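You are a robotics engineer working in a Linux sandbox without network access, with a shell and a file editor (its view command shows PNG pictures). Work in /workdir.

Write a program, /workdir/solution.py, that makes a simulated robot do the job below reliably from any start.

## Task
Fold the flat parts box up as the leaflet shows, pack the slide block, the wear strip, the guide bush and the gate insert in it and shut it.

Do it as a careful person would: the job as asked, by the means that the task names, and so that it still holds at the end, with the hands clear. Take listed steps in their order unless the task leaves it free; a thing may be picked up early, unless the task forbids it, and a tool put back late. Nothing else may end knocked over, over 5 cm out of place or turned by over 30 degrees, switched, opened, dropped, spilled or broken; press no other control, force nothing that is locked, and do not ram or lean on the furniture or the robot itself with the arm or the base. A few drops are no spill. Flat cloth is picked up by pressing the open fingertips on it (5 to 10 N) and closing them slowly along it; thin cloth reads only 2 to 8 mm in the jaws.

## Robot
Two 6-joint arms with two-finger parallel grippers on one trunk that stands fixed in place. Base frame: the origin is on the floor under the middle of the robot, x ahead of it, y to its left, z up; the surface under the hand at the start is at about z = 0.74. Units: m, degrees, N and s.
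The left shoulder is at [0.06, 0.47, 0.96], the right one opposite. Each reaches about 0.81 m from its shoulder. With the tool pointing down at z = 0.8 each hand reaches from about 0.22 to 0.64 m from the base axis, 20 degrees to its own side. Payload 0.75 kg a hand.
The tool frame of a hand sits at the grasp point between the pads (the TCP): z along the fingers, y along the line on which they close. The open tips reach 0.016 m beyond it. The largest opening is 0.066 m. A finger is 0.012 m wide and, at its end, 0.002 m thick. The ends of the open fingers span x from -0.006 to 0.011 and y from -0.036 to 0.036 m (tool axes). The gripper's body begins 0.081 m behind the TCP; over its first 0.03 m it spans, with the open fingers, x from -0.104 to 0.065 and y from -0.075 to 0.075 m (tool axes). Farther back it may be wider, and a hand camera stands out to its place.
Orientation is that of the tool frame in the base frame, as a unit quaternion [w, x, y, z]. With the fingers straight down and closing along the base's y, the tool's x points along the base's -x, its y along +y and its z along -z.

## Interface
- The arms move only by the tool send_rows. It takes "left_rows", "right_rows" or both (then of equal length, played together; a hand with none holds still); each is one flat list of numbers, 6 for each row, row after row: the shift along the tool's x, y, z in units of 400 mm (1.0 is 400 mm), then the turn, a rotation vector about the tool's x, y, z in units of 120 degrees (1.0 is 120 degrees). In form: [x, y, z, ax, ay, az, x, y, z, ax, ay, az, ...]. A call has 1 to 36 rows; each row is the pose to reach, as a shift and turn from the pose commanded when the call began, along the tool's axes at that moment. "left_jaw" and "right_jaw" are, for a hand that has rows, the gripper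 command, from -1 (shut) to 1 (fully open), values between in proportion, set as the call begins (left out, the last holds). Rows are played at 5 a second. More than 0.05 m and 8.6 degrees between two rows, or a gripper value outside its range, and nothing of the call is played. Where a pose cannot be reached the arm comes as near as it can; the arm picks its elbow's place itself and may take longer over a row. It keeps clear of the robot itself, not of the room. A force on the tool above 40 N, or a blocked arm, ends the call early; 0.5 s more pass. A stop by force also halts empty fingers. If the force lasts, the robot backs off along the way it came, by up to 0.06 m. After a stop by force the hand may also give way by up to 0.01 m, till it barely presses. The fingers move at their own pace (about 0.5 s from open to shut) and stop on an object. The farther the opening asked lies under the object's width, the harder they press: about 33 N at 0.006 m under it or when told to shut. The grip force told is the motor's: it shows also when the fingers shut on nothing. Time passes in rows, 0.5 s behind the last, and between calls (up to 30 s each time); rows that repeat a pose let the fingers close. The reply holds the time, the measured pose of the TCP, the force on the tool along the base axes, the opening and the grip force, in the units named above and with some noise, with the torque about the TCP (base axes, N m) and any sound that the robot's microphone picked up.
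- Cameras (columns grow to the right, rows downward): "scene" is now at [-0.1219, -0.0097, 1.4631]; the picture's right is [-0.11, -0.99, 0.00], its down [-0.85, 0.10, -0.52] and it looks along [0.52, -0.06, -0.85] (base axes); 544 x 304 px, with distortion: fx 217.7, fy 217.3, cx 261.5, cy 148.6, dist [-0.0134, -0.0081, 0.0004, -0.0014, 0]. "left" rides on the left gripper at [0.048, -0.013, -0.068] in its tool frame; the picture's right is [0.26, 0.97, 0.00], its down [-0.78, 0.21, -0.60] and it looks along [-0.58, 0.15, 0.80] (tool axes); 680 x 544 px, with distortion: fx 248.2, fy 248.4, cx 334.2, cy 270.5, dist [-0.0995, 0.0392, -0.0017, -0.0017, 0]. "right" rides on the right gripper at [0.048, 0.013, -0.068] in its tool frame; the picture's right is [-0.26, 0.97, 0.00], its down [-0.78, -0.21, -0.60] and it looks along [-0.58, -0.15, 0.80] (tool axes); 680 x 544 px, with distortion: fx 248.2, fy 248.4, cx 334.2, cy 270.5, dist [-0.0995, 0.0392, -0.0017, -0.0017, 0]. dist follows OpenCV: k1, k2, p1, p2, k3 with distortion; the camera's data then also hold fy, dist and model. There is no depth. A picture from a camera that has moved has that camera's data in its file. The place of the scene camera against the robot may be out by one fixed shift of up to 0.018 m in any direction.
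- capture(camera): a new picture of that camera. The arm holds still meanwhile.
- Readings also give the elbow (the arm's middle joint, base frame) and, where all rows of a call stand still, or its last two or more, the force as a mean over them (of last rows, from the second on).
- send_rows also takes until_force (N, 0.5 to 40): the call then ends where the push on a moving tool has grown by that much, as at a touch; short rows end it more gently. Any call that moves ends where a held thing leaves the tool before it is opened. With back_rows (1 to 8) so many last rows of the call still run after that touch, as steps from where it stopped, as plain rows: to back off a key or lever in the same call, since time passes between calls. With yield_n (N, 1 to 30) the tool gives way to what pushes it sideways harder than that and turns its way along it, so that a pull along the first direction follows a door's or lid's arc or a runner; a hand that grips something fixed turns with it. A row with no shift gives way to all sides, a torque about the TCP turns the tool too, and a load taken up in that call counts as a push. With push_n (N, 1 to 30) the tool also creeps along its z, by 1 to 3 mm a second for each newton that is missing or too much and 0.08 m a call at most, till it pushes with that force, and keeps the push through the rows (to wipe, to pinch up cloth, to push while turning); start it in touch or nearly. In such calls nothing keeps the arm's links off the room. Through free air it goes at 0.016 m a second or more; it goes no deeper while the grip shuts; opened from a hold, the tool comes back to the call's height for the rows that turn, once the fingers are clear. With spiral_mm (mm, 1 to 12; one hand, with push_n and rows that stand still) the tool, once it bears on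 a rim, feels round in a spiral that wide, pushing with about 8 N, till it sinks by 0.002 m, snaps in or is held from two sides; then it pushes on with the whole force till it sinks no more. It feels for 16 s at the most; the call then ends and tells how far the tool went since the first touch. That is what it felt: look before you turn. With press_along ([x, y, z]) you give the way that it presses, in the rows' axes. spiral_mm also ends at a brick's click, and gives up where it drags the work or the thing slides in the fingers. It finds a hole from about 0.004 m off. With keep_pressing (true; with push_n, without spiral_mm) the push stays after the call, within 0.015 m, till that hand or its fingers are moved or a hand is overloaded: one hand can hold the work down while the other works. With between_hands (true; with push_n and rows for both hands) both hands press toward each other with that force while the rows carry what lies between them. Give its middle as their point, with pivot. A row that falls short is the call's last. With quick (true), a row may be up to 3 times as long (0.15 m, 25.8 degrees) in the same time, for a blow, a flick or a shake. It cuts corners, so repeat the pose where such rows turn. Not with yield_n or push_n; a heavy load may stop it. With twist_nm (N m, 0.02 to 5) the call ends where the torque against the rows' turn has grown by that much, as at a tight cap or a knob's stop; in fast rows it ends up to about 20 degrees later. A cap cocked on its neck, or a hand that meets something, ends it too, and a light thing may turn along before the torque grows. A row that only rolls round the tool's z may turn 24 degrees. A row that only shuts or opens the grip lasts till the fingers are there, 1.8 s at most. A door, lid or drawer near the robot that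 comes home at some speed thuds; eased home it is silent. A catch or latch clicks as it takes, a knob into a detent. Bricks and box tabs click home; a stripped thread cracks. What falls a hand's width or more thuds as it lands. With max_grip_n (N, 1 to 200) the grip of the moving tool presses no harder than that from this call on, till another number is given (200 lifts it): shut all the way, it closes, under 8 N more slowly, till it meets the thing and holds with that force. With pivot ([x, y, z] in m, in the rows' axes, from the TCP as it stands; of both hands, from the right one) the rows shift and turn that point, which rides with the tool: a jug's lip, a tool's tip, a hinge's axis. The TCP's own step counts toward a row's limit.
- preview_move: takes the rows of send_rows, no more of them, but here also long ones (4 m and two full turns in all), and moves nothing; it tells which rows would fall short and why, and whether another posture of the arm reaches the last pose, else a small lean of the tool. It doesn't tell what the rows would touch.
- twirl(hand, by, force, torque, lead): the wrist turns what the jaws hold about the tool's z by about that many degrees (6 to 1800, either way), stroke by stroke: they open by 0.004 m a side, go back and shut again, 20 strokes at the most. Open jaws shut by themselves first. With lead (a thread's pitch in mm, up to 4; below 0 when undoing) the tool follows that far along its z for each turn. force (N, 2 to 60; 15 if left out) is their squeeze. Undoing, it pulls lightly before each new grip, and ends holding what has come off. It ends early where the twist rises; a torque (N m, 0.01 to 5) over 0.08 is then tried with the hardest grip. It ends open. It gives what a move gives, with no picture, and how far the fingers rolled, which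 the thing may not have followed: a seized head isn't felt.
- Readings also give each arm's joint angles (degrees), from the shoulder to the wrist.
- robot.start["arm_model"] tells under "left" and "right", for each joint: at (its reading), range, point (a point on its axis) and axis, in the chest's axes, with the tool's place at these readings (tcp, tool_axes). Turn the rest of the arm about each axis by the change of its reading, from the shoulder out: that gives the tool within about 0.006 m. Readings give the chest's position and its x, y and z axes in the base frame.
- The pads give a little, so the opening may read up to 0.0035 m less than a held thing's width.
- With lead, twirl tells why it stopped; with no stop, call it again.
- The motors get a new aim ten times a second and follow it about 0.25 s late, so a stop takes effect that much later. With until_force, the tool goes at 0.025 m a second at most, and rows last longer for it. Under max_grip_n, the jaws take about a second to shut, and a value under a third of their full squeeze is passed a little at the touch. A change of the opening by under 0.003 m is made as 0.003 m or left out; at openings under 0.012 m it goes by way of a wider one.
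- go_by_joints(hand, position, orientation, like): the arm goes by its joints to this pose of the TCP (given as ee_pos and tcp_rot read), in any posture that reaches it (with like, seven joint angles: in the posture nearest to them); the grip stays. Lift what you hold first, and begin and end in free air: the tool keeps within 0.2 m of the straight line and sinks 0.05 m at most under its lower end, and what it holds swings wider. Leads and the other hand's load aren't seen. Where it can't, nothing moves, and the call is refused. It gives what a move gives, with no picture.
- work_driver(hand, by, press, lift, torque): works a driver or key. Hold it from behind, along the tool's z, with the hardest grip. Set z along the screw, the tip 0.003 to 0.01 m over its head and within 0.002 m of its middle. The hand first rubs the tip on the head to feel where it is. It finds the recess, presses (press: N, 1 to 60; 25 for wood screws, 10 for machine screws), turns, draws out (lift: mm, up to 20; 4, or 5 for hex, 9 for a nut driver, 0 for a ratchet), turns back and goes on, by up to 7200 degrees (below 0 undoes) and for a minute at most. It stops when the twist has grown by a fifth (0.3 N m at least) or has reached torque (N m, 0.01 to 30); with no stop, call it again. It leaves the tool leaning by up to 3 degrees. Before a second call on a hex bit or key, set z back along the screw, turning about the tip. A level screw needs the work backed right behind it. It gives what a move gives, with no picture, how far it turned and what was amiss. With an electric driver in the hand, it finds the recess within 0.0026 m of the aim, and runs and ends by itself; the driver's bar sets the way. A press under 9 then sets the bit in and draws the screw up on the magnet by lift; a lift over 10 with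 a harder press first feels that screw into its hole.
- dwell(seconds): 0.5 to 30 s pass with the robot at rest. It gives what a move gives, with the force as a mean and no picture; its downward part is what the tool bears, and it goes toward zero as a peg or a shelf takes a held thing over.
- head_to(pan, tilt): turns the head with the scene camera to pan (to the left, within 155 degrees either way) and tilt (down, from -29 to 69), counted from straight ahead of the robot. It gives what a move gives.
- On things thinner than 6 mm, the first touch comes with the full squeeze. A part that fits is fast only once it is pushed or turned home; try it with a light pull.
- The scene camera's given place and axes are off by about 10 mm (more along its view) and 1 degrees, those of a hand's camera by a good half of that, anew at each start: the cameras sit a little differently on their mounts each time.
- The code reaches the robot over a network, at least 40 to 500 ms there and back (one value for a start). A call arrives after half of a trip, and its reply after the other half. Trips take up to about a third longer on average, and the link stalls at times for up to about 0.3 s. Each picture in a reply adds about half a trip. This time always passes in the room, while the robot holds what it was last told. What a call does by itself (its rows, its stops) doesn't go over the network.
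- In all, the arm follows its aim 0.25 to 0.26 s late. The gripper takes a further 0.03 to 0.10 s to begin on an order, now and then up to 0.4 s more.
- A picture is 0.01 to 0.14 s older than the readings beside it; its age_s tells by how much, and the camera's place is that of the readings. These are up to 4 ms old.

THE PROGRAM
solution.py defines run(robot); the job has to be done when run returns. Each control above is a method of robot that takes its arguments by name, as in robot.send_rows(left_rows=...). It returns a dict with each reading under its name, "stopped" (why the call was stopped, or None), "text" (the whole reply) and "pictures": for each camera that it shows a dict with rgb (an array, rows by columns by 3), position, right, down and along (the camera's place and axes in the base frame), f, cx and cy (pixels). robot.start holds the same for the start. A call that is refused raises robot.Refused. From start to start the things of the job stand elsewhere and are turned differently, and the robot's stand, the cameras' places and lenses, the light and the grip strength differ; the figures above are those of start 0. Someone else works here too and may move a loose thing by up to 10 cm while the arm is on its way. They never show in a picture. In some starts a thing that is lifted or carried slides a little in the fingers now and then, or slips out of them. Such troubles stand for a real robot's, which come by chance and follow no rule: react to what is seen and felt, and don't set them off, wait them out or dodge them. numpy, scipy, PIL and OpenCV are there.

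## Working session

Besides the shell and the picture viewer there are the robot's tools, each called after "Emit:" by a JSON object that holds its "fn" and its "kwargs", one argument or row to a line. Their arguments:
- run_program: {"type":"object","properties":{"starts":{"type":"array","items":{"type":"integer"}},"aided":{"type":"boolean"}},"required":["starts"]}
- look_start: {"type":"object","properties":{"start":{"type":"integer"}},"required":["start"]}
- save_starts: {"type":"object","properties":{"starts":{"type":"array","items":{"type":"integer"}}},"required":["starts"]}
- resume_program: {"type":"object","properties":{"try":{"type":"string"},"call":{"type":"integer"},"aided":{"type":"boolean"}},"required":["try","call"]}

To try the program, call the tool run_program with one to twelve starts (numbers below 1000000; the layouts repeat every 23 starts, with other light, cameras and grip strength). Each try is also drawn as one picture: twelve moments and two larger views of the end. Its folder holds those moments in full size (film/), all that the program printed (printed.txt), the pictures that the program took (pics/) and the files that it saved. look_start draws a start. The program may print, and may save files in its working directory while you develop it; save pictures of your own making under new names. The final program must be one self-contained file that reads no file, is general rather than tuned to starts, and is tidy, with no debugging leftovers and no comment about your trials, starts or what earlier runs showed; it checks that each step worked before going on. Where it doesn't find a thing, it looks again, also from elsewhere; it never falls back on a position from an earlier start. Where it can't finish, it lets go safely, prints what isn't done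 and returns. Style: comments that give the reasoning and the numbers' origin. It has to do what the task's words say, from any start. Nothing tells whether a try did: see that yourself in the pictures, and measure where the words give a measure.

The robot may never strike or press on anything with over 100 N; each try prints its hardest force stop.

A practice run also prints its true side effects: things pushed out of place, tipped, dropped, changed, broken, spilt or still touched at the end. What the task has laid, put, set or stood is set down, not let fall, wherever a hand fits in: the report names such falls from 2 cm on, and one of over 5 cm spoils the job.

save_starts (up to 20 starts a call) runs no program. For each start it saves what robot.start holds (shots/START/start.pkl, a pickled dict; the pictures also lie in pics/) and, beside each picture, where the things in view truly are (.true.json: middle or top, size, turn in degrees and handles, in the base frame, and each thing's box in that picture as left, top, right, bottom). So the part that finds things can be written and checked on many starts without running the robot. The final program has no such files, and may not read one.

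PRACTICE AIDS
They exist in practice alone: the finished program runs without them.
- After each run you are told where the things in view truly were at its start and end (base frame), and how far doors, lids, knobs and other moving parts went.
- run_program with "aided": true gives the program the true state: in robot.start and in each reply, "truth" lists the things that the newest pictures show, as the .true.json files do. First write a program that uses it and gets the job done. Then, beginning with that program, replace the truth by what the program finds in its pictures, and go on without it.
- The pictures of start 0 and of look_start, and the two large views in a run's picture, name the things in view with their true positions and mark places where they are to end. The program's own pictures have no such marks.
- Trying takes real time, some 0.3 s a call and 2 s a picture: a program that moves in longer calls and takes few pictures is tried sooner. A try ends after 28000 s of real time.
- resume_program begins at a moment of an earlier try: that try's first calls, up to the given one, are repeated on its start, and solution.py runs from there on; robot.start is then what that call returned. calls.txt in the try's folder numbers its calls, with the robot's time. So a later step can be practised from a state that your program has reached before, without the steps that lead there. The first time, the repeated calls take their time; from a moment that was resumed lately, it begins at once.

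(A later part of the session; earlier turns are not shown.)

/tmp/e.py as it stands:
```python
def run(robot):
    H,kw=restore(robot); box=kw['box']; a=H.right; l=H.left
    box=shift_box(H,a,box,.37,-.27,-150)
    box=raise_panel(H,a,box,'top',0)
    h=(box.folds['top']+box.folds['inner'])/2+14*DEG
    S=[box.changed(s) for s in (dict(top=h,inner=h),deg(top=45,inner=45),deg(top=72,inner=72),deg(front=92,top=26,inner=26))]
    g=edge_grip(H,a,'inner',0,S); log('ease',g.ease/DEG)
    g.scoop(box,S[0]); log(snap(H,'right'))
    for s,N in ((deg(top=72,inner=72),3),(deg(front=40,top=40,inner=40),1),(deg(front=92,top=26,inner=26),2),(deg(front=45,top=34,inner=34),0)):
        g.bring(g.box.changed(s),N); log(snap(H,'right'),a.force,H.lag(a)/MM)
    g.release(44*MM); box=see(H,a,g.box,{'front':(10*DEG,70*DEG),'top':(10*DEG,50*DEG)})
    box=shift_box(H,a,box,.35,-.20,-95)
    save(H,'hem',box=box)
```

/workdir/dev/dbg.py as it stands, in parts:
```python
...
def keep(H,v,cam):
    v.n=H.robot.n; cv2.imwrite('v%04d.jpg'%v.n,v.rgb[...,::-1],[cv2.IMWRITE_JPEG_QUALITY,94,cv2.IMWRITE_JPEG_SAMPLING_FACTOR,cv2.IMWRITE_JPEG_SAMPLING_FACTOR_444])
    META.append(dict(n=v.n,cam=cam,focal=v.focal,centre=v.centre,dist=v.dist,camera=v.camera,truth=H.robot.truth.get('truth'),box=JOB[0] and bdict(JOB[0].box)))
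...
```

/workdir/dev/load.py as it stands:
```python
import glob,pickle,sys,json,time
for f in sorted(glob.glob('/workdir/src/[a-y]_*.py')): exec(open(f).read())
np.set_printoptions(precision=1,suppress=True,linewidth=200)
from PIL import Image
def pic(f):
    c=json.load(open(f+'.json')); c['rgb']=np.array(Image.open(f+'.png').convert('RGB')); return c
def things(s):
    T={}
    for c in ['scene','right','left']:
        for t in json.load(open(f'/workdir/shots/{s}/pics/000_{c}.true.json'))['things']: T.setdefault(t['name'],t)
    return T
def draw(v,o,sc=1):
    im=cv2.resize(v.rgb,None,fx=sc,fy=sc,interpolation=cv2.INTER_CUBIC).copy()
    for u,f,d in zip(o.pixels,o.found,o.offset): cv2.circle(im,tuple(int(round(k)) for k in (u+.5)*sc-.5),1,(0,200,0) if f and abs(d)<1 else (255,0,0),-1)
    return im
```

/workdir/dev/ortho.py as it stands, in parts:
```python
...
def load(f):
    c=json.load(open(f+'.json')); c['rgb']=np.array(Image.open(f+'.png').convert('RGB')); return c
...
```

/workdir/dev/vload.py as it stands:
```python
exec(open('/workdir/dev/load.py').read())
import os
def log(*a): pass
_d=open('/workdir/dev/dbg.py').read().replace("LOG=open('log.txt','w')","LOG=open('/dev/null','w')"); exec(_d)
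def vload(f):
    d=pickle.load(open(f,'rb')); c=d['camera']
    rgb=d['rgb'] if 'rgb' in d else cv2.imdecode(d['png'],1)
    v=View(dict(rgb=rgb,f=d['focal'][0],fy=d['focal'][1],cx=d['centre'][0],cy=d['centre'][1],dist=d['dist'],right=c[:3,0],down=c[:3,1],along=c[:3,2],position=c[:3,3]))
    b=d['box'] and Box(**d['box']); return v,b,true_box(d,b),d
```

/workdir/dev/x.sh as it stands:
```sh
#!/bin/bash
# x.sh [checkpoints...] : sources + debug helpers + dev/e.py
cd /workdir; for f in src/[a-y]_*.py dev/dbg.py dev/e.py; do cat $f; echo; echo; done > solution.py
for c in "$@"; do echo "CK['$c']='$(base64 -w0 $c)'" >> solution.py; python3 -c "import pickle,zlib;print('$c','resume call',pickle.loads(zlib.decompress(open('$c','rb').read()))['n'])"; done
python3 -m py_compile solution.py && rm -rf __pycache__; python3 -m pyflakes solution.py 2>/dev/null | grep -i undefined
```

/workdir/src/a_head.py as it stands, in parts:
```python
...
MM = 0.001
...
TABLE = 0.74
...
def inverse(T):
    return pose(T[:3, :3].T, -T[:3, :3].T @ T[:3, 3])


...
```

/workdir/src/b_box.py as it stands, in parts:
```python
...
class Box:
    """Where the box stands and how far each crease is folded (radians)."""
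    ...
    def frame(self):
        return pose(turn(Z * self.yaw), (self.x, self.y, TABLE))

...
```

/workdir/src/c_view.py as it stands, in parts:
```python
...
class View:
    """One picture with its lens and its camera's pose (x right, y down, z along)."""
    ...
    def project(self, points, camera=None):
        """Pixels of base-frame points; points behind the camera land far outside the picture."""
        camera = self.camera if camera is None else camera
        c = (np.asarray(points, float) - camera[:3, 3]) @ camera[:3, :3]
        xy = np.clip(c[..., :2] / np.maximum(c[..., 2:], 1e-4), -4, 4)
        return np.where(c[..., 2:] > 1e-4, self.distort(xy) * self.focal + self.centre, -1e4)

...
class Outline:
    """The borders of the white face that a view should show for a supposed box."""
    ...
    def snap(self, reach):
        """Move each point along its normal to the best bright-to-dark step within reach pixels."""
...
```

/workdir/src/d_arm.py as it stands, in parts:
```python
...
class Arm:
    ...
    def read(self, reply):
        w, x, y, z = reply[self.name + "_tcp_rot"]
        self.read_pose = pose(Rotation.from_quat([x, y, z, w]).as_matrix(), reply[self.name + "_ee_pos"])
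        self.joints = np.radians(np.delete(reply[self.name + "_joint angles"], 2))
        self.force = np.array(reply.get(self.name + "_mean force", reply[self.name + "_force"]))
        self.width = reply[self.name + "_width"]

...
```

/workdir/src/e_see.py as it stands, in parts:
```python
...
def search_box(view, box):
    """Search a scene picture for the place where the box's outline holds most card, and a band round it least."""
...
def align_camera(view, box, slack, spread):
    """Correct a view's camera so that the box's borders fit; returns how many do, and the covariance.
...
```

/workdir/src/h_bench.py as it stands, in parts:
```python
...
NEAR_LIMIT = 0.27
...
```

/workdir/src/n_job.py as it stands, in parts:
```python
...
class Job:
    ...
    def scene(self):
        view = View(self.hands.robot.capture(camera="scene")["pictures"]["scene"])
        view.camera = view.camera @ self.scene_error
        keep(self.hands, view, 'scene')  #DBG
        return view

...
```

```bash
cd /workdir; cat >> dev/vload.py <<'E'
def rview(run,m):
    c=m['camera']; rgb=cv2.imread(f"{run}/v{m['n']:04d}.jpg")[...,::-1].copy()
    v=View(dict(rgb=rgb,f=m['focal'][0],fy=m['focal'][1],cx=m['centre'][0],cy=m['centre'][1],dist=m['dist'],right=c[:3,0],down=c[:3,1],along=c[:3,2],position=c[:3,3])); v.n=m['n']; return v
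def meta(run): return pickle.load(open(run+'/meta.pkl','rb'))
def overlay(v,box,k=1):
    im=cv2.resize(v.rgb,None,fx=k,fy=k,interpolation=cv2.INTER_CUBIC); o=Outline(v,box); o.snap(2)
    for p,f,d in zip(o.pixels,o.found,o.offset): cv2.circle(im,tuple(int(a) for a in (p+.5)*k),1,(0,255,0) if f and abs(d)<1.2 else (255,0,0),-1)
    return im
def save(f,im): cv2.imwrite(f,im[...,::-1])
E
cat > /tmp/a1.py <<'E'
exec(open('/workdir/dev/vload.py').read())
run=f'/workdir/runs/070_start0'; M=meta(run)
m=[m for m in M['views'] if m['cam']=='scene'][1]; box=Box(**m['box'])
v=rview(run,m); given=v.camera; after=search_box(v,box); v.camera=box.frame@inverse(after.frame)@given
a=overlay(v,box,4)
f,_=align_camera(v,box,10*MM,3*MM)
save('/tmp/o.png',np.hstack([a[300:1000,700:1500],overlay(v,box,4)[300:1000,700:1500]]))
E
python3 /tmp/a1.py
```

```text
(no output)
```

View /tmp/o.png

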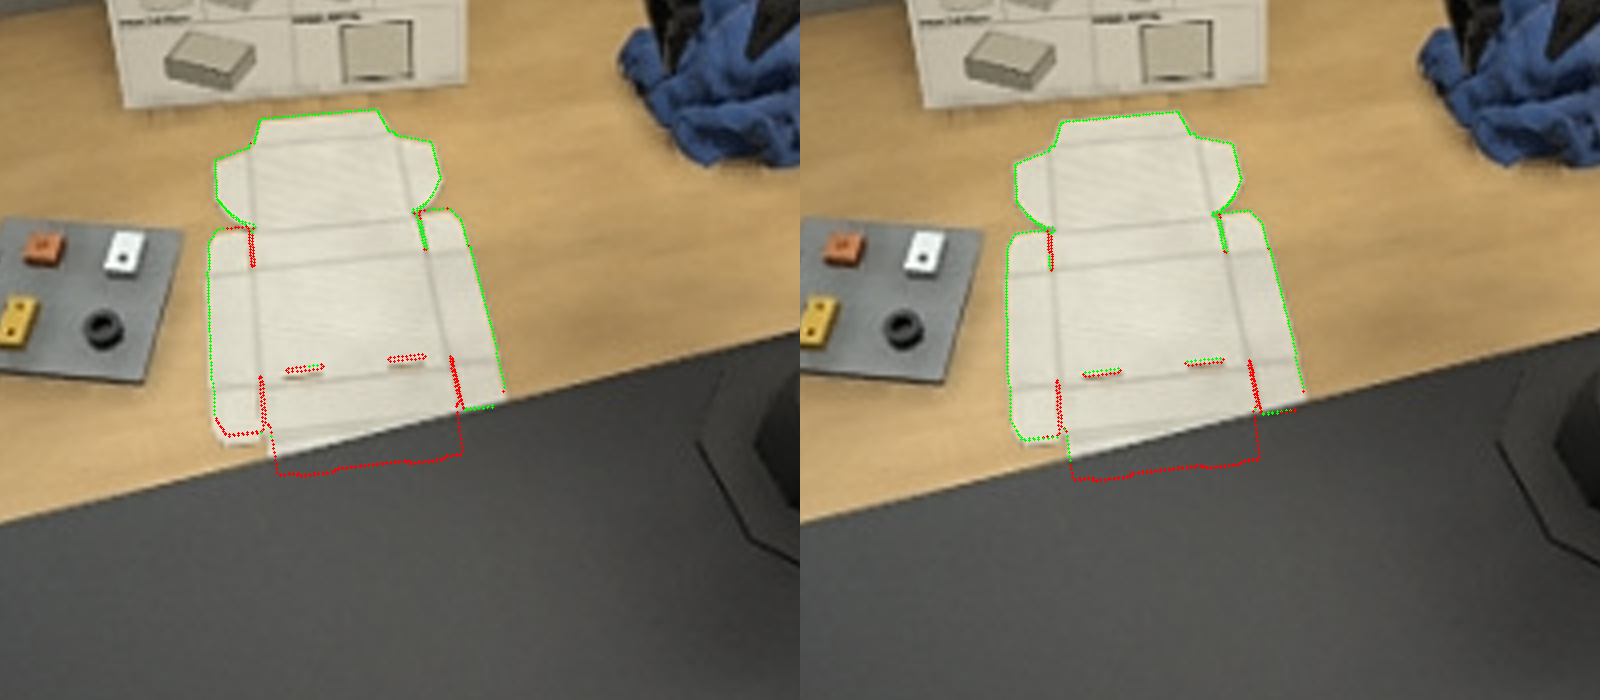

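```bash
cd /workdir; cat > dev/sub.py <<'E'
def sub(f,a,b,n=1):
    f='/workdir/'+f; s=open(f).read(); assert s.count(a)>=1,(f,a); open(f,'w').write(s.replace(a,b) if n==0 else s.replace(a,b,n))
E
python3 - <<'E'
exec(open('/workdir/dev/sub.py').read())
sub('src/n_job.py','''        keep(self.hands, view, 'scene')  #DBG''','''        height, width = view.hidden.shape
        deck = np.vstack([view.project([(NEAR_LIMIT, y, TABLE) for y in np.linspace(0.6, -0.8, 15)]), (width, height), (0, height)])
        view.hidden |= cv2.fillPoly(np.zeros((height, width), np.uint8), [deck.astype(np.int32)], 1) > 0
        keep(self.hands, view, 'scene')  #DBG''')
E
dev/x.sh
```

```text
(no output)
```

Emit:
{"fn": "run_program", "kwargs": {
  "starts": [0,2,8,3,11,14],
  "aided": true
}}

```text
start 0: the program ran to its end; ended at 1090 s after 684 calls; force stops 0; side effects: none; picture: runs/071_start0/film.png
truly, at the start (base frame, m): flat parts box middle [0.352, -0.146, 0.741], turned -98.0 degrees; slide block middle [0.473, 0.059, 0.761], turned 160.0 degrees; flat parts box inside top [0.354, -0.146, 0.743], turned -98.0 degrees; wear strip middle [0.417, 0.172, 0.76], turned 160.0 degrees; guide bush middle [0.387, 0.091, 0.761], turned 160.0 degrees; gate insert middle [0.503, 0.14, 0.76], turned 160.0 degrees; flat parts box right side middle [0.336, -0.261, 0.741], turned to 0.0 degrees (shut 90.0, open 0.0); flat parts box back wall middle [0.448, -0.159, 0.741], turned to -0.0 degrees (shut 90.0, open 0.0); flat parts box right back ear middle [0.431, -0.274, 0.741], turned to 0.0 degrees (shut 90.0, open 0.0); flat parts box front wall middle [0.257, -0.132, 0.741], turned to -0.0 degrees (shut 90.0, open 0.0); flat parts box right front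 ear middle [0.239, -0.247, 0.741], turned to -0.0 degrees (shut 90.0, open 0.0); grey kit board middle [0.449, 0.123, 0.746], turned 160.0 degrees; flat parts box wall top middle [0.23, -0.128, 0.741], turned to -0.0 degrees (shut 90.0, open 0.0); flat parts box left side middle [0.369, -0.031, 0.741], turned to 0.0 degrees (shut 90.0, open 0.0); flat parts box lid middle [0.538, -0.172, 0.741], turned to 0.0 degrees (shut 90.0, open 0.0); flat parts box right lid wing middle [0.526, -0.277, 0.741], turned to 0.0 degrees (shut 90.0, open 0.0)
truly, at the end (base frame, m): flat parts box middle [0.335, -0.124, 0.742], turned -160.0 degrees; slide block middle [0.473, 0.059, 0.761], turned 160.0 degrees; flat parts box inside top [0.336, -0.126, 0.743], turned -160.0 degrees; wear strip middle [0.417, 0.172, 0.76], turned 160.0 degrees; guide bush middle [0.387, 0.091, 0.761], turned 160.0 degrees; gate insert middle [0.503, 0.14, 0.76], turned 160.0 degrees; flat parts box lid flap middle [0.42, -0.361, 0.809], turned to 47.8 degrees (shut 90.0, open 0.0); flat parts box right lid wing middle [0.315, -0.321, 0.784], turned to 95.0 degrees (shut 90.0, open 0.0); flat parts box lid middle [0.397, -0.296, 0.766], turned to 22.2 degrees (shut 90.0, open 0.0); flat parts box left lid wing middle [0.477, -0.263, 0.784], turned to 90.3 degrees (shut 90.0, open 0.0); flat parts box right back ear middle [0.299, -0.214, 0.767], turned to 81.1 degrees (shut 90.0, open 0.0); flat parts box back wall middle [0.368, -0.215, 0.742], turned to -0.9 degrees (shut 90.0, open 0.0); flat parts box left back ear middle [0.421, -0.172, 0.767], turned to 76.9 degrees (shut 90.0, open 0.0); flat parts box right side middle [0.248, -0.155, 0.766], turned to 88.7 degrees (shut 90.0, open 0.0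); grey kit board middle [0.449, 0.123, 0.746], turned 160.0 degrees; blue t-shirt middle [0.543, -0.671, 0.786], its own corners (two of the hem, then the upper outer ends) [[0.586, -0.573, 0.742], [0.567, -0.605, 0.741], [0.503, -0.574, 0.771], [0.517, -0.575, 0.744]], the middle of its top edge [0.522, -0.73, 0.819], 12% lying open
truly, parts that move: flat parts box right side turns from 90 (shut) to 0 (open) degrees: 0 at the start, 0 to 147.1 on the way, 88.7 at the end; flat parts box back wall turns from 90 (shut) to 0 (open) degrees: -0 at the start, -4.1 to 12.5 on the way, -0.9 at the end; flat parts box right back ear turns from 90 (shut) to 0 (open) degrees: 0 at the start, -21.5 to 157 on the way, 81.1 at the end; flat parts box front wall turns from 90 (shut) to 0 (open) degrees: -0 at the start, -1.8 to 90.7 on the way, 89.5 at the end; flat parts box right front ear turns from 90 (shut) to 0 (open) degrees: -0 at the start, -21.4 to 156.5 on the way, 89.6 at the end; flat parts box wall top turns from 90 (shut) to 0 (open) degrees: -0 at the start, -0 to 81.9 on the way, 79.6 at the end; flat parts box left side turns from 90 (shut) to 0 (open) degrees: 0 at the start, 0 to 147.7 on the way, 89.6 at the end; flat parts box lid turns from 90 (shut) to 0 (open) degrees: 0 at the start, -0.6 to 58.6 on the way, 22.2 at the end
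Stopped: the back wall does not come up. Not done: raise the back wall; pack the slide block; pack the wear strip; pack the guide bush; pack the gate insert; shut the lid.

start 2: the program ran to its end; ended at 1197 s after 879 calls; force stops 0; side effects: none; picture: runs/071_start2/film.png
truly, at the start (base frame, m): flat parts box middle [0.43, -0.099, 0.741], turned 174.0 degrees; slide block middle [0.47, 0.193, 0.761], turned -179.0 degrees; flat parts box inside top [0.43, -0.101, 0.743], turned 174.0 degrees; wear strip middle [0.376, 0.278, 0.76], turned -179.0 degrees; guide bush middle [0.378, 0.191, 0.761], turned -179.0 degrees; gate insert middle [0.468, 0.28, 0.76], turned -179.0 degrees; grey kit board middle [0.424, 0.244, 0.746], turned -179.0 degrees; flat parts box right side middle [0.315, -0.087, 0.741], turned to 0.0 degrees (shut 90.0, open 0.0); flat parts box right front ear middle [0.326, 0.01, 0.741], turned to -0.0 degrees (shut 90.0, open 0.0); flat parts box inner wall middle [0.447, 0.051, 0.741], turned to -0.0 degrees (shut 90.0, open 0.0); flat parts box right back ear middle [0.305, -0.182, 0.741], turned to 0.0 degrees (shut 90.0, open 0.0); flat parts box wall top middle [0.444, 0.024, 0.741], turned to -0.0 degrees (shut 90.0, open 0.0); flat parts box front wall middle [0.441, -0.004, 0.741], turned to -0.0 degrees (shut 90.0, open 0.0); flat parts box back wall middle [0.42, -0.195, 0.741], turned to -0.0 degrees (shut 90.0, open 0.0); flat parts box right lid wing middle [0.304, -0.277, 0.741], turned to 0.0 degrees (shut 90.0, open 0.0); flat parts box lid middle [0.41, -0.286, 0.741], turned to 0.0 degrees (shut 90.0, open 0.0)
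truly, at the end (base frame, m): flat parts box middle [0.324, -0.06, 0.742], turned -155.0 degrees; slide block middle [0.47, 0.193, 0.761], turned -179.0 degrees; flat parts box inside top [0.325, -0.062, 0.744], turned -155.0 degrees; wear strip middle [0.376, 0.278, 0.76], turned -179.0 degrees; guide bush middle [0.378, 0.191, 0.761], turned -179.0 degrees; gate insert middle [0.468, 0.28, 0.76], turned -179.0 degrees; flat parts box lid flap middle [0.435, -0.295, 0.787], turned to 51.0 degrees (shut 90.0, open 0.0); flat parts box right lid wing middle [0.323, -0.265, 0.774], turned to 88.3 degrees (shut 90.0, open 0.0); grey kit board middle [0.424, 0.244, 0.746], turned -179.0 degrees; flat parts box lid middle [0.403, -0.229, 0.755], turned to 13.2 degrees (shut 90.0, open 0.0); flat parts box right back ear middle [0.296, -0.153, 0.768], turned to 81.4 degrees (shut 90.0, open 0.0); flat parts box left lid wing middle [0.482, -0.19, 0.774], turned to 87.3 degrees (shut 90.0, open 0.0); blue t-shirt middle [0.543, -0.621, 0.786], its own corners (two of the hem, then the upper outer ends) [[0.586, -0.523, 0.742], [0.567, -0.555, 0.741], [0.503, -0.524, 0.771], [0.517, -0.525, 0.744]], the middle of its top edge [0.522, -0.68, 0.819], 12% lying open; flat parts box back wall middle [0.365, -0.148, 0.742], turned to -1.6 degrees (shut 90.0, open 0.0); flat parts box left front ear middle [0.351, 0.028, 0.767], turned to 89.6 degrees (shut 90.0, open 0.0); flat parts box wall top middle [0.295, 0.002, 0.791], turned to 79.6 degrees (shut 90.0, open 0.0)
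truly, parts that move: flat parts box right side turns from 90 (shut) to 0 (open) degrees: 0 at the start, 0 to 144.3 on the way, 88.7 at the end; flat parts box right front ear turns from 90 (shut) to 0 (open) degrees: -0 at the start, -15.9 to 155.6 on the way, 89.6 at the end; flat parts box inner wall turns from 90 (shut) to 0 (open) degrees: -0 at the start, -0.3 to 138.7 on the way, 99.4 at the end; flat parts box right back ear turns from 90 (shut) to 0 (open) degrees: 0 at the start, -16.1 to 158.6 on the way, 81.4 at the end; flat parts box wall top turns from 90 (shut) to 0 (open) degrees: -0 at the start, -0 to 82.1 on the way, 79.6 at the end; flat parts box front wall turns from 90 (shut) to 0 (open) degrees: -0 at the start, -0.6 to 90.7 on the way, 89.5 at the end; flat parts box back wall turns from 90 (shut) to 0 (open) degrees: -0 at the start, -1.6 to 14.6 on the way, -1.6 at the end; flat parts box right lid wing turns from 90 (shut) to 0 (open) degrees: 0 at the start, 0 to 163 on the way, 88.3 at the end
Stopped: the back wall does not come up. Not done: raise the back wall; pack the slide block; pack the wear strip; pack the guide bush; pack the gate insert; shut the lid.

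start 8: the program ran to its end; ended at 1424 s after 787 calls; force stops 1, the hardest at 43 N; side effects: none; picture: runs/071_start8/film.png
truly, at the start (base frame, m): flat parts box middle [0.445, -0.307, 0.741], turned -167.0 degrees; slide block middle [0.335, 0.089, 0.761], turned 17.0 degrees; flat parts box inside top [0.446, -0.308, 0.743], turned -167.0 degrees; wear strip middle [0.448, 0.032, 0.76], turned 17.0 degrees; guide bush middle [0.423, 0.115, 0.761], turned 17.0 degrees; gate insert middle [0.36, 0.006, 0.76], turned 17.0 degrees; flat parts box right front ear middle [0.31, -0.238, 0.741], turned to -0.0 degrees (shut 90.0, open 0.0); flat parts box front wall middle [0.423, -0.213, 0.741], turned to -0.0 degrees (shut 90.0, open 0.0); flat parts box wall top middle [0.417, -0.186, 0.741], turned to -0.0 degrees (shut 90.0, open 0.0); flat parts box inner wall middle [0.411, -0.159, 0.741], turned to -0.0 degrees (shut 90.0, open 0.0); flat parts box right side middle [0.332, -0.333, 0.741], turned to 0.0 degrees (shut 90.0, open 0.0); grey kit board middle [0.393, 0.052, 0.746], turned 17.0 degrees; flat parts box left front ear middle [0.536, -0.185, 0.741], turned to -0.0 degrees (shut 90.0, open 0.0); flat parts box left side middle [0.558, -0.28, 0.741], turned to 0.0 degrees (shut 90.0, open 0.0); flat parts box right back ear middle [0.354, -0.426, 0.741], turned to 0.0 degrees (shut 90.0, open 0.0); flat parts box back wall middle [0.467, -0.4, 0.741], turned to -0.0 degrees (shut 90.0, open 0.0)
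truly, at the end (base frame, m): flat parts box middle [0.308, -0.163, 0.741], turned -175.0 degrees; slide block middle [0.335, 0.089, 0.761], turned 17.0 degrees; flat parts box inside top [0.308, -0.165, 0.743], turned -175.0 degrees; wear strip middle [0.448, 0.032, 0.76], turned 17.0 degrees; guide bush middle [0.423, 0.116, 0.761], turned 17.0 degrees; gate insert middle [0.36, 0.006, 0.76], turned 17.0 degrees; flat parts box lid flap middle [0.327, -0.386, 0.849], turned to 39.8 degrees (shut 90.0, open 0.0); flat parts box right lid wing middle [0.236, -0.331, 0.801], turned to 91.6 degrees (shut 90.0, open 0.0); flat parts box lid middle [0.323, -0.333, 0.785], turned to 41.0 degrees (shut 90.0, open 0.0); flat parts box left lid wing middle [0.408, -0.316, 0.801], turned to 90.9 degrees (shut 90.0, open 0.0); flat parts box right back ear middle [0.25, -0.241, 0.766], turned to 80.5 degrees (shut 90.0, open 0.0); flat parts box left back ear middle [0.378, -0.23, 0.766], turned to 80.7 degrees (shut 90.0, open 0.0); flat parts box back wall middle [0.316, -0.259, 0.741], turned to -0.0 degrees (shut 90.0, open 0.0); flat parts box right side middle [0.216, -0.171, 0.766], turned to 89.8 degrees (shut 90.0, open 0.0); flat parts box left side middle [0.399, -0.155, 0.766], turned to 90.2 degrees (shut 90.0, open 0.0); flat parts box wall top middle [0.302, -0.095, 0.791], turned to 79.5 degrees (shut 90.0, open 0.0)
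truly, parts that move: flat parts box right front ear turns from 90 (shut) to 0 (open) degrees: -0 at the start, -26.4 to 156.4 on the way, 89.6 at the end; flat parts box front wall turns from 90 (shut) to 0 (open) degrees: -0 at the start, -1.2 to 90.7 on the way, 89.5 at the end; flat parts box wall top turns from 90 (shut) to 0 (open) degrees: -0 at the start, -0 to 81.8 on the way, 79.5 at the end; flat parts box inner wall turns from 90 (shut) to 0 (open) degrees: -0 at the start, -0.3 to 140.2 on the way, 99.5 at the end; flat parts box right side turns from 90 (shut) to 0 (open) degrees: 0 at the start, 0 to 148.5 on the way, 89.8 at the end; flat parts box left front ear turns from 90 (shut) to 0 (open) degrees: -0 at the start, -25.2 to 154.7 on the way, 89.6 at the end; flat parts box left side turns from 90 (shut) to 0 (open) degrees: 0 at the start, 0 to 148.1 on the way, 90.2 at the end; flat parts box right back ear turns from 90 (shut) to 0 (open) degrees: 0 at the start, -26.6 to 155.6 on the way, 80.5 at the end
mishap: stopped in row 1 (right hand): the force on the tool passed its limit at 43 N (the readings are from after the stop); the commanded pose is now the measured one
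Stopped: the box cannot be made out. Not done: raise the back wall; pack the slide block; pack the wear strip; pack the guide bush; pack the gate insert; shut the lid.

start 3: the program ran to its end; ended at 269 s after 173 calls; force stops 0; side effects: none; picture: runs/071_start3/film.png
truly, at the start (base frame, m): flat parts box middle [0.325, -0.174, 0.741], turned -169.0 degrees; slide block middle [0.336, 0.225, 0.761], turned -7.0 degrees; flat parts box inside top [0.326, -0.175, 0.743], turned -169.0 degrees; wear strip middle [0.417, 0.127, 0.76], turned -7.0 degrees; guide bush middle [0.427, 0.214, 0.761], turned -7.0 degrees; gate insert middle [0.326, 0.138, 0.76], turned -7.0 degrees; flat parts box wall top middle [0.302, -0.052, 0.741], turned to -0.0 degrees (shut 90.0, open 0.0); flat parts box inner wall middle [0.297, -0.025, 0.741], turned to -0.0 degrees (shut 90.0, open 0.0); flat parts box front wall middle [0.307, -0.079, 0.741], turned to -0.0 degrees (shut 90.0, open 0.0); flat parts box right front ear middle [0.193, -0.1, 0.741], turned to -0.0 degrees (shut 90.0, open 0.0); flat parts box left front ear middle [0.421, -0.056, 0.741], turned to -0.0 degrees (shut 90.0, open 0.0); flat parts box right side middle [0.211, -0.195, 0.741], turned to 0.0 degrees (shut 90.0, open 0.0); flat parts box left side middle [0.44, -0.152, 0.741], turned to 0.0 degrees (shut 90.0, open 0.0); flat parts box back wall middle [0.344, -0.268, 0.741], turned to -0.0 degrees (shut 90.0, open 0.0); grey kit board middle [0.375, 0.168, 0.746], turned -7.0 degrees; flat parts box right back ear middle [0.23, -0.289, 0.741], turned to 0.0 degrees (shut 90.0, open 0.0)
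truly, at the end (base frame, m): flat parts box middle [0.246, -0.216, 0.742], turned -113.0 degrees; slide block middle [0.336, 0.225, 0.761], turned -7.0 degrees; flat parts box inside top [0.248, -0.216, 0.743], turned -113.0 degrees; wear strip middle [0.417, 0.127, 0.76], turned -7.0 degrees; guide bush middle [0.427, 0.214, 0.761], turned -7.0 degrees; gate insert middle [0.326, 0.138, 0.76], turned -7.0 degrees; flat parts box right back ear middle [0.288, -0.36, 0.742], turned to 0.1 degrees (shut 90.0, open 0.0); flat parts box right lid wing middle [0.379, -0.388, 0.742], turned to 0.0 degrees (shut 90.0, open 0.0); flat parts box right side middle [0.2, -0.322, 0.742], turned to 0.1 degrees (shut 90.0, open 0.0); flat parts box back wall middle [0.334, -0.254, 0.741], turned to 0.0 degrees (shut 90.0, open 0.0); flat parts box lid middle [0.418, -0.29, 0.741], turned to -0.0 degrees (shut 90.0, open 0.0); grey kit board middle [0.375, 0.168, 0.746], turned -7.0 degrees; flat parts box lid flap middle [0.497, -0.325, 0.741], turned to 0.0 degrees (shut 90.0, open 0.0); flat parts box right front ear middle [0.111, -0.283, 0.742], turned to 0.0 degrees (shut 90.0, open 0.0); flat parts box left lid wing middle [0.463, -0.195, 0.742], turned to 0.1 degrees (shut 90.0, open 0.0); flat parts box left back ear middle [0.38, -0.147, 0.742], turned to 0.0 degrees (shut 90.0, open 0.0)
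truly, parts that move: flat parts box wall top turns from 90 (shut) to 0 (open) degrees: -0 at the start, -0 to -0 on the way, 0 at the end; flat parts box inner wall turns from 90 (shut) to 0 (open) degrees: -0 at the start, -0 to -0 on the way, -0 at the end; flat parts box front wall turns from 90 (shut) to 0 (open) degrees: -0 at the start, -0 to -0 on the way, -0 at the end; flat parts box right front ear turns from 90 (shut) to 0 (open) degrees: -0 at the start, -0 to -0 on the way, 0 at the end; flat parts box left front ear turns from 90 (shut) to 0 (open) degrees: -0 at the start, -0 to -0 on the way, 0 at the end; flat parts box right side turns from 90 (shut) to 0 (open) degrees: 0 at the start, 0 to 0.1 on the way, 0.1 at the end; flat parts box left side turns from 90 (shut) to 0 (open) degrees: 0 at the start, 0 to 0 on the way, -0 at the end; flat parts box back wall turns from 90 (shut) to 0 (open) degrees: -0 at the start, -0 to -0 on the way, 0 at the end
looking again: the right hand's camera does not make out the flat box
looking again: the right hand's camera does not make out the flat box
Stopped: the box cannot be made out. Not done: raise the right side; raise the left side; turn the right front ear in; turn the left front ear in; turn the right back ear in; turn the left back ear in; crease the inner wall; roll the front wall and lock its tabs; fold the right wing; fold the left wing; fold the flap; raise the back wall; pack the slide block; pack the wear strip; pack the guide bush; pack the gate insert; shut the lid.

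start 11: the program ran to its end; ended at 673 s after 401 calls; force stops 0; side effects: none; picture: runs/071_start11/film.png
truly, at the start (base frame, m): flat parts box middle [0.381, -0.136, 0.741], turned -107.0 degrees; slide block middle [0.448, 0.199, 0.761], turned 10.0 degrees; flat parts box inside top [0.383, -0.137, 0.743], turned -107.0 degrees; wear strip middle [0.553, 0.129, 0.76], turned 10.0 degrees; guide bush middle [0.538, 0.215, 0.761], turned 10.0 degrees; gate insert middle [0.462, 0.113, 0.76], turned 10.0 degrees; flat parts box front wall middle [0.289, -0.109, 0.741], turned to -0.0 degrees (shut 90.0, open 0.0); flat parts box wall top middle [0.263, -0.101, 0.741], turned to -0.0 degrees (shut 90.0, open 0.0); flat parts box inner wall middle [0.236, -0.093, 0.741], turned to -0.0 degrees (shut 90.0, open 0.0); flat parts box right front ear middle [0.255, -0.22, 0.741], turned to -0.0 degrees (shut 90.0, open 0.0); flat parts box left front ear middle [0.321, 0.003, 0.741], turned to -0.0 degrees (shut 90.0, open 0.0); flat parts box right side middle [0.348, -0.248, 0.741], turned to 0.0 degrees (shut 90.0, open 0.0); flat parts box left side middle [0.415, -0.025, 0.741], turned to 0.0 degrees (shut 90.0, open 0.0); flat parts box back wall middle [0.474, -0.164, 0.741], turned to -0.0 degrees (shut 90.0, open 0.0); flat parts box right back ear middle [0.44, -0.275, 0.741], turned to 0.0 degrees (shut 90.0, open 0.0); flat parts box left back ear middle [0.506, -0.053, 0.741], turned to 0.0 degrees (shut 90.0, open 0.0)
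truly, at the end (base frame, m): flat parts box middle [0.376, -0.276, 0.742], turned -137.0 degrees; slide block middle [0.448, 0.199, 0.761], turned 10.0 degrees; flat parts box inside top [0.377, -0.278, 0.743], turned -137.0 degrees; wear strip middle [0.553, 0.129, 0.76], turned 10.0 degrees; guide bush middle [0.538, 0.215, 0.761], turned 10.0 degrees; gate insert middle [0.462, 0.113, 0.76], turned 10.0 degrees; flat parts box right back ear middle [0.376, -0.375, 0.769], turned to 80.2 degrees (shut 90.0, open 0.0); flat parts box right side middle [0.307, -0.34, 0.766], turned to 84.0 degrees (shut 90.0, open 0.0); flat parts box right front ear middle [0.279, -0.267, 0.769], turned to 81.3 degrees (shut 90.0, open 0.0); flat parts box right lid wing middle [0.427, -0.488, 0.742], turned to 0.2 degrees (shut 90.0, open 0.0); flat parts box back wall middle [0.441, -0.347, 0.742], turned to 0.0 degrees (shut 90.0, open 0.0); flat parts box left back ear middle [0.474, -0.285, 0.768], turned to 80.8 degrees (shut 90.0, open 0.0); flat parts box lid middle [0.503, -0.414, 0.741], turned to 0.0 degrees (shut 90.0, open 0.0); flat parts box front wall middle [0.311, -0.205, 0.742], turned to -0.0 degrees (shut 90.0, open 0.0); flat parts box left front ear middle [0.375, -0.179, 0.768], turned to 81.7 degrees (shut 90.0, open 0.0); flat parts box left side middle [0.445, -0.213, 0.766], turned to 85.2 degrees (shut 90.0, open 0.0)
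truly, parts that move: flat parts box front wall turns from 90 (shut) to 0 (open) degrees: -0 at the start, -0.2 to 2.7 on the way, -0 at the end; flat parts box wall top turns from 90 (shut) to 0 (open) degrees: -0 at the start, -0 to 16.9 on the way, 5.1 at the end; flat parts box inner wall turns from 90 (shut) to 0 (open) degrees: -0 at the start, -0.2 to 52.5 on the way, 22.2 at the end; flat parts box right front ear turns from 90 (shut) to 0 (open) degrees: -0 at the start, -21.5 to 154.8 on the way, 81.3 at the end; flat parts box left front ear turns from 90 (shut) to 0 (open) degrees: -0 at the start, -26.8 to 155.2 on the way, 81.7 at the end; flat parts box right side turns from 90 (shut) to 0 (open) degrees: 0 at the start, 0 to 146.6 on the way, 84 at the end; flat parts box left side turns from 90 (shut) to 0 (open) degrees: 0 at the start, 0 to 148.8 on the way, 85.2 at the end; flat parts box back wall turns from 90 (shut) to 0 (open) degrees: -0 at the start, -1.1 to 0.6 on the way, 0 at the end
mishap: out of reach
mishap: out of reach
mishap: out of reach
mishap: out of reach
Stopped: the inner does not stay up. Not done: crease the inner wall; roll the front wall and lock its tabs; fold the right wing; fold the left wing; fold the flap; raise the back wall; pack the slide block; pack the wear strip; pack the guide bush; pack the gate insert; shut the lid.

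start 14: the program ran to its end; ended at 1283 s after 779 calls; force stops 1, the hardest at 41 N; side effects: none; picture: runs/071_start14/film.png
truly, at the start (base frame, m): flat parts box middle [0.396, -0.147, 0.741], turned -107.0 degrees; slide block middle [0.434, 0.126, 0.761], turned 90.0 degrees; flat parts box inside top [0.398, -0.148, 0.743], turned -107.0 degrees; wear strip middle [0.521, 0.218, 0.76], turned 90.0 degrees; guide bush middle [0.434, 0.218, 0.761], turned 90.0 degrees; gate insert middle [0.521, 0.126, 0.76], turned 90.0 degrees; flat parts box front wall middle [0.304, -0.12, 0.741], turned to -0.0 degrees (shut 90.0, open 0.0); flat parts box wall top middle [0.278, -0.112, 0.741], turned to -0.0 degrees (shut 90.0, open 0.0); flat parts box left front ear middle [0.336, -0.008, 0.741], turned to -0.0 degrees (shut 90.0, open 0.0); flat parts box inner wall middle [0.251, -0.104, 0.741], turned to 0.0 degrees (shut 90.0, open 0.0); flat parts box left side middle [0.43, -0.036, 0.741], turned to 0.0 degrees (shut 90.0, open 0.0); flat parts box right front ear middle [0.27, -0.231, 0.741], turned to -0.0 degrees (shut 90.0, open 0.0); flat parts box back wall middle [0.489, -0.175, 0.741], turned to -0.0 degrees (shut 90.0, open 0.0); flat parts box right side middle [0.363, -0.259, 0.741], turned to 0.0 degrees (shut 90.0, open 0.0); flat parts box left back ear middle [0.521, -0.064, 0.741], turned to 0.0 degrees (shut 90.0, open 0.0); flat parts box right back ear middle [0.455, -0.286, 0.741], turned to 0.0 degrees (shut 90.0, open 0.0)
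truly, at the end (base frame, m): flat parts box middle [0.316, -0.074, 0.742], turned -156.0 degrees; slide block middle [0.434, 0.126, 0.761], turned 90.0 degrees; flat parts box inside top [0.317, -0.075, 0.743], turned -156.0 degrees; wear strip middle [0.521, 0.218, 0.76], turned 90.0 degrees; guide bush middle [0.434, 0.218, 0.761], turned 90.0 degrees; gate insert middle [0.521, 0.126, 0.76], turned 90.0 degrees; flat parts box lid flap middle [0.42, -0.305, 0.803], turned to 49.6 degrees (shut 90.0, open 0.0); flat parts box right lid wing middle [0.311, -0.274, 0.782], turned to 91.2 degrees (shut 90.0, open 0.0); flat parts box lid middle [0.392, -0.241, 0.763], turned to 19.8 degrees (shut 90.0, open 0.0); flat parts box left lid wing middle [0.468, -0.204, 0.781], turned to 97.2 degrees (shut 90.0, open 0.0); flat parts box right back ear middle [0.287, -0.167, 0.767], turned to 80.5 degrees (shut 90.0, open 0.0); grey kit board middle [0.486, 0.171, 0.746], turned 90.0 degrees; flat parts box back wall middle [0.356, -0.162, 0.742], turned to -1.1 degrees (shut 90.0, open 0.0); flat parts box right side middle [0.232, -0.111, 0.767], turned to 88.7 degrees (shut 90.0, open 0.0); flat parts box left back ear middle [0.404, -0.113, 0.767], turned to 82.6 degrees (shut 90.0, open 0.0); flat parts box left front ear middle [0.345, 0.014, 0.766], turned to 89.6 degrees (shut 90.0, open 0.0)
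truly, parts that move: flat parts box front wall turns from 90 (shut) to 0 (open) degrees: -0 at the start, -1.1 to 90.7 on the way, 89.5 at the end; flat parts box wall top turns from 90 (shut) to 0 (open) degrees: -0 at the start, -0 to 82.9 on the way, 80.5 at the end; flat parts box left front ear turns from 90 (shut) to 0 (open) degrees: -0 at the start, -27.6 to 157.6 on the way, 89.6 at the end; flat parts box inner wall turns from 90 (shut) to 0 (open) degrees: 0 at the start, -0.2 to 141.2 on the way, 98.6 at the end; flat parts box left side turns from 90 (shut) to 0 (open) degrees: 0 at the start, 0 to 149 on the way, 90.1 at the end; flat parts box right front ear turns from 90 (shut) to 0 (open) degrees: -0 at the start, -23.9 to 153.9 on the way, 89.6 at the end; flat parts box back wall turns from 90 (shut) to 0 (open) degrees: -0 at the start, -1.5 to 14.9 on the way, -1.1 at the end; flat parts box right side turns from 90 (shut) to 0 (open) degrees: 0 at the start, 0 to 148 on the way, 88.7 at the end
mishap: stopped in row 1 (right hand): the force on the tool passed its limit at 41 N (the readings are from after the stop); the commanded pose is now the measured one
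Stopped: the back wall does not come up. Not done: raise the back wall; pack the slide block; pack the wear strip; pack the guide bush; pack the gate insert; shut the lid.
```

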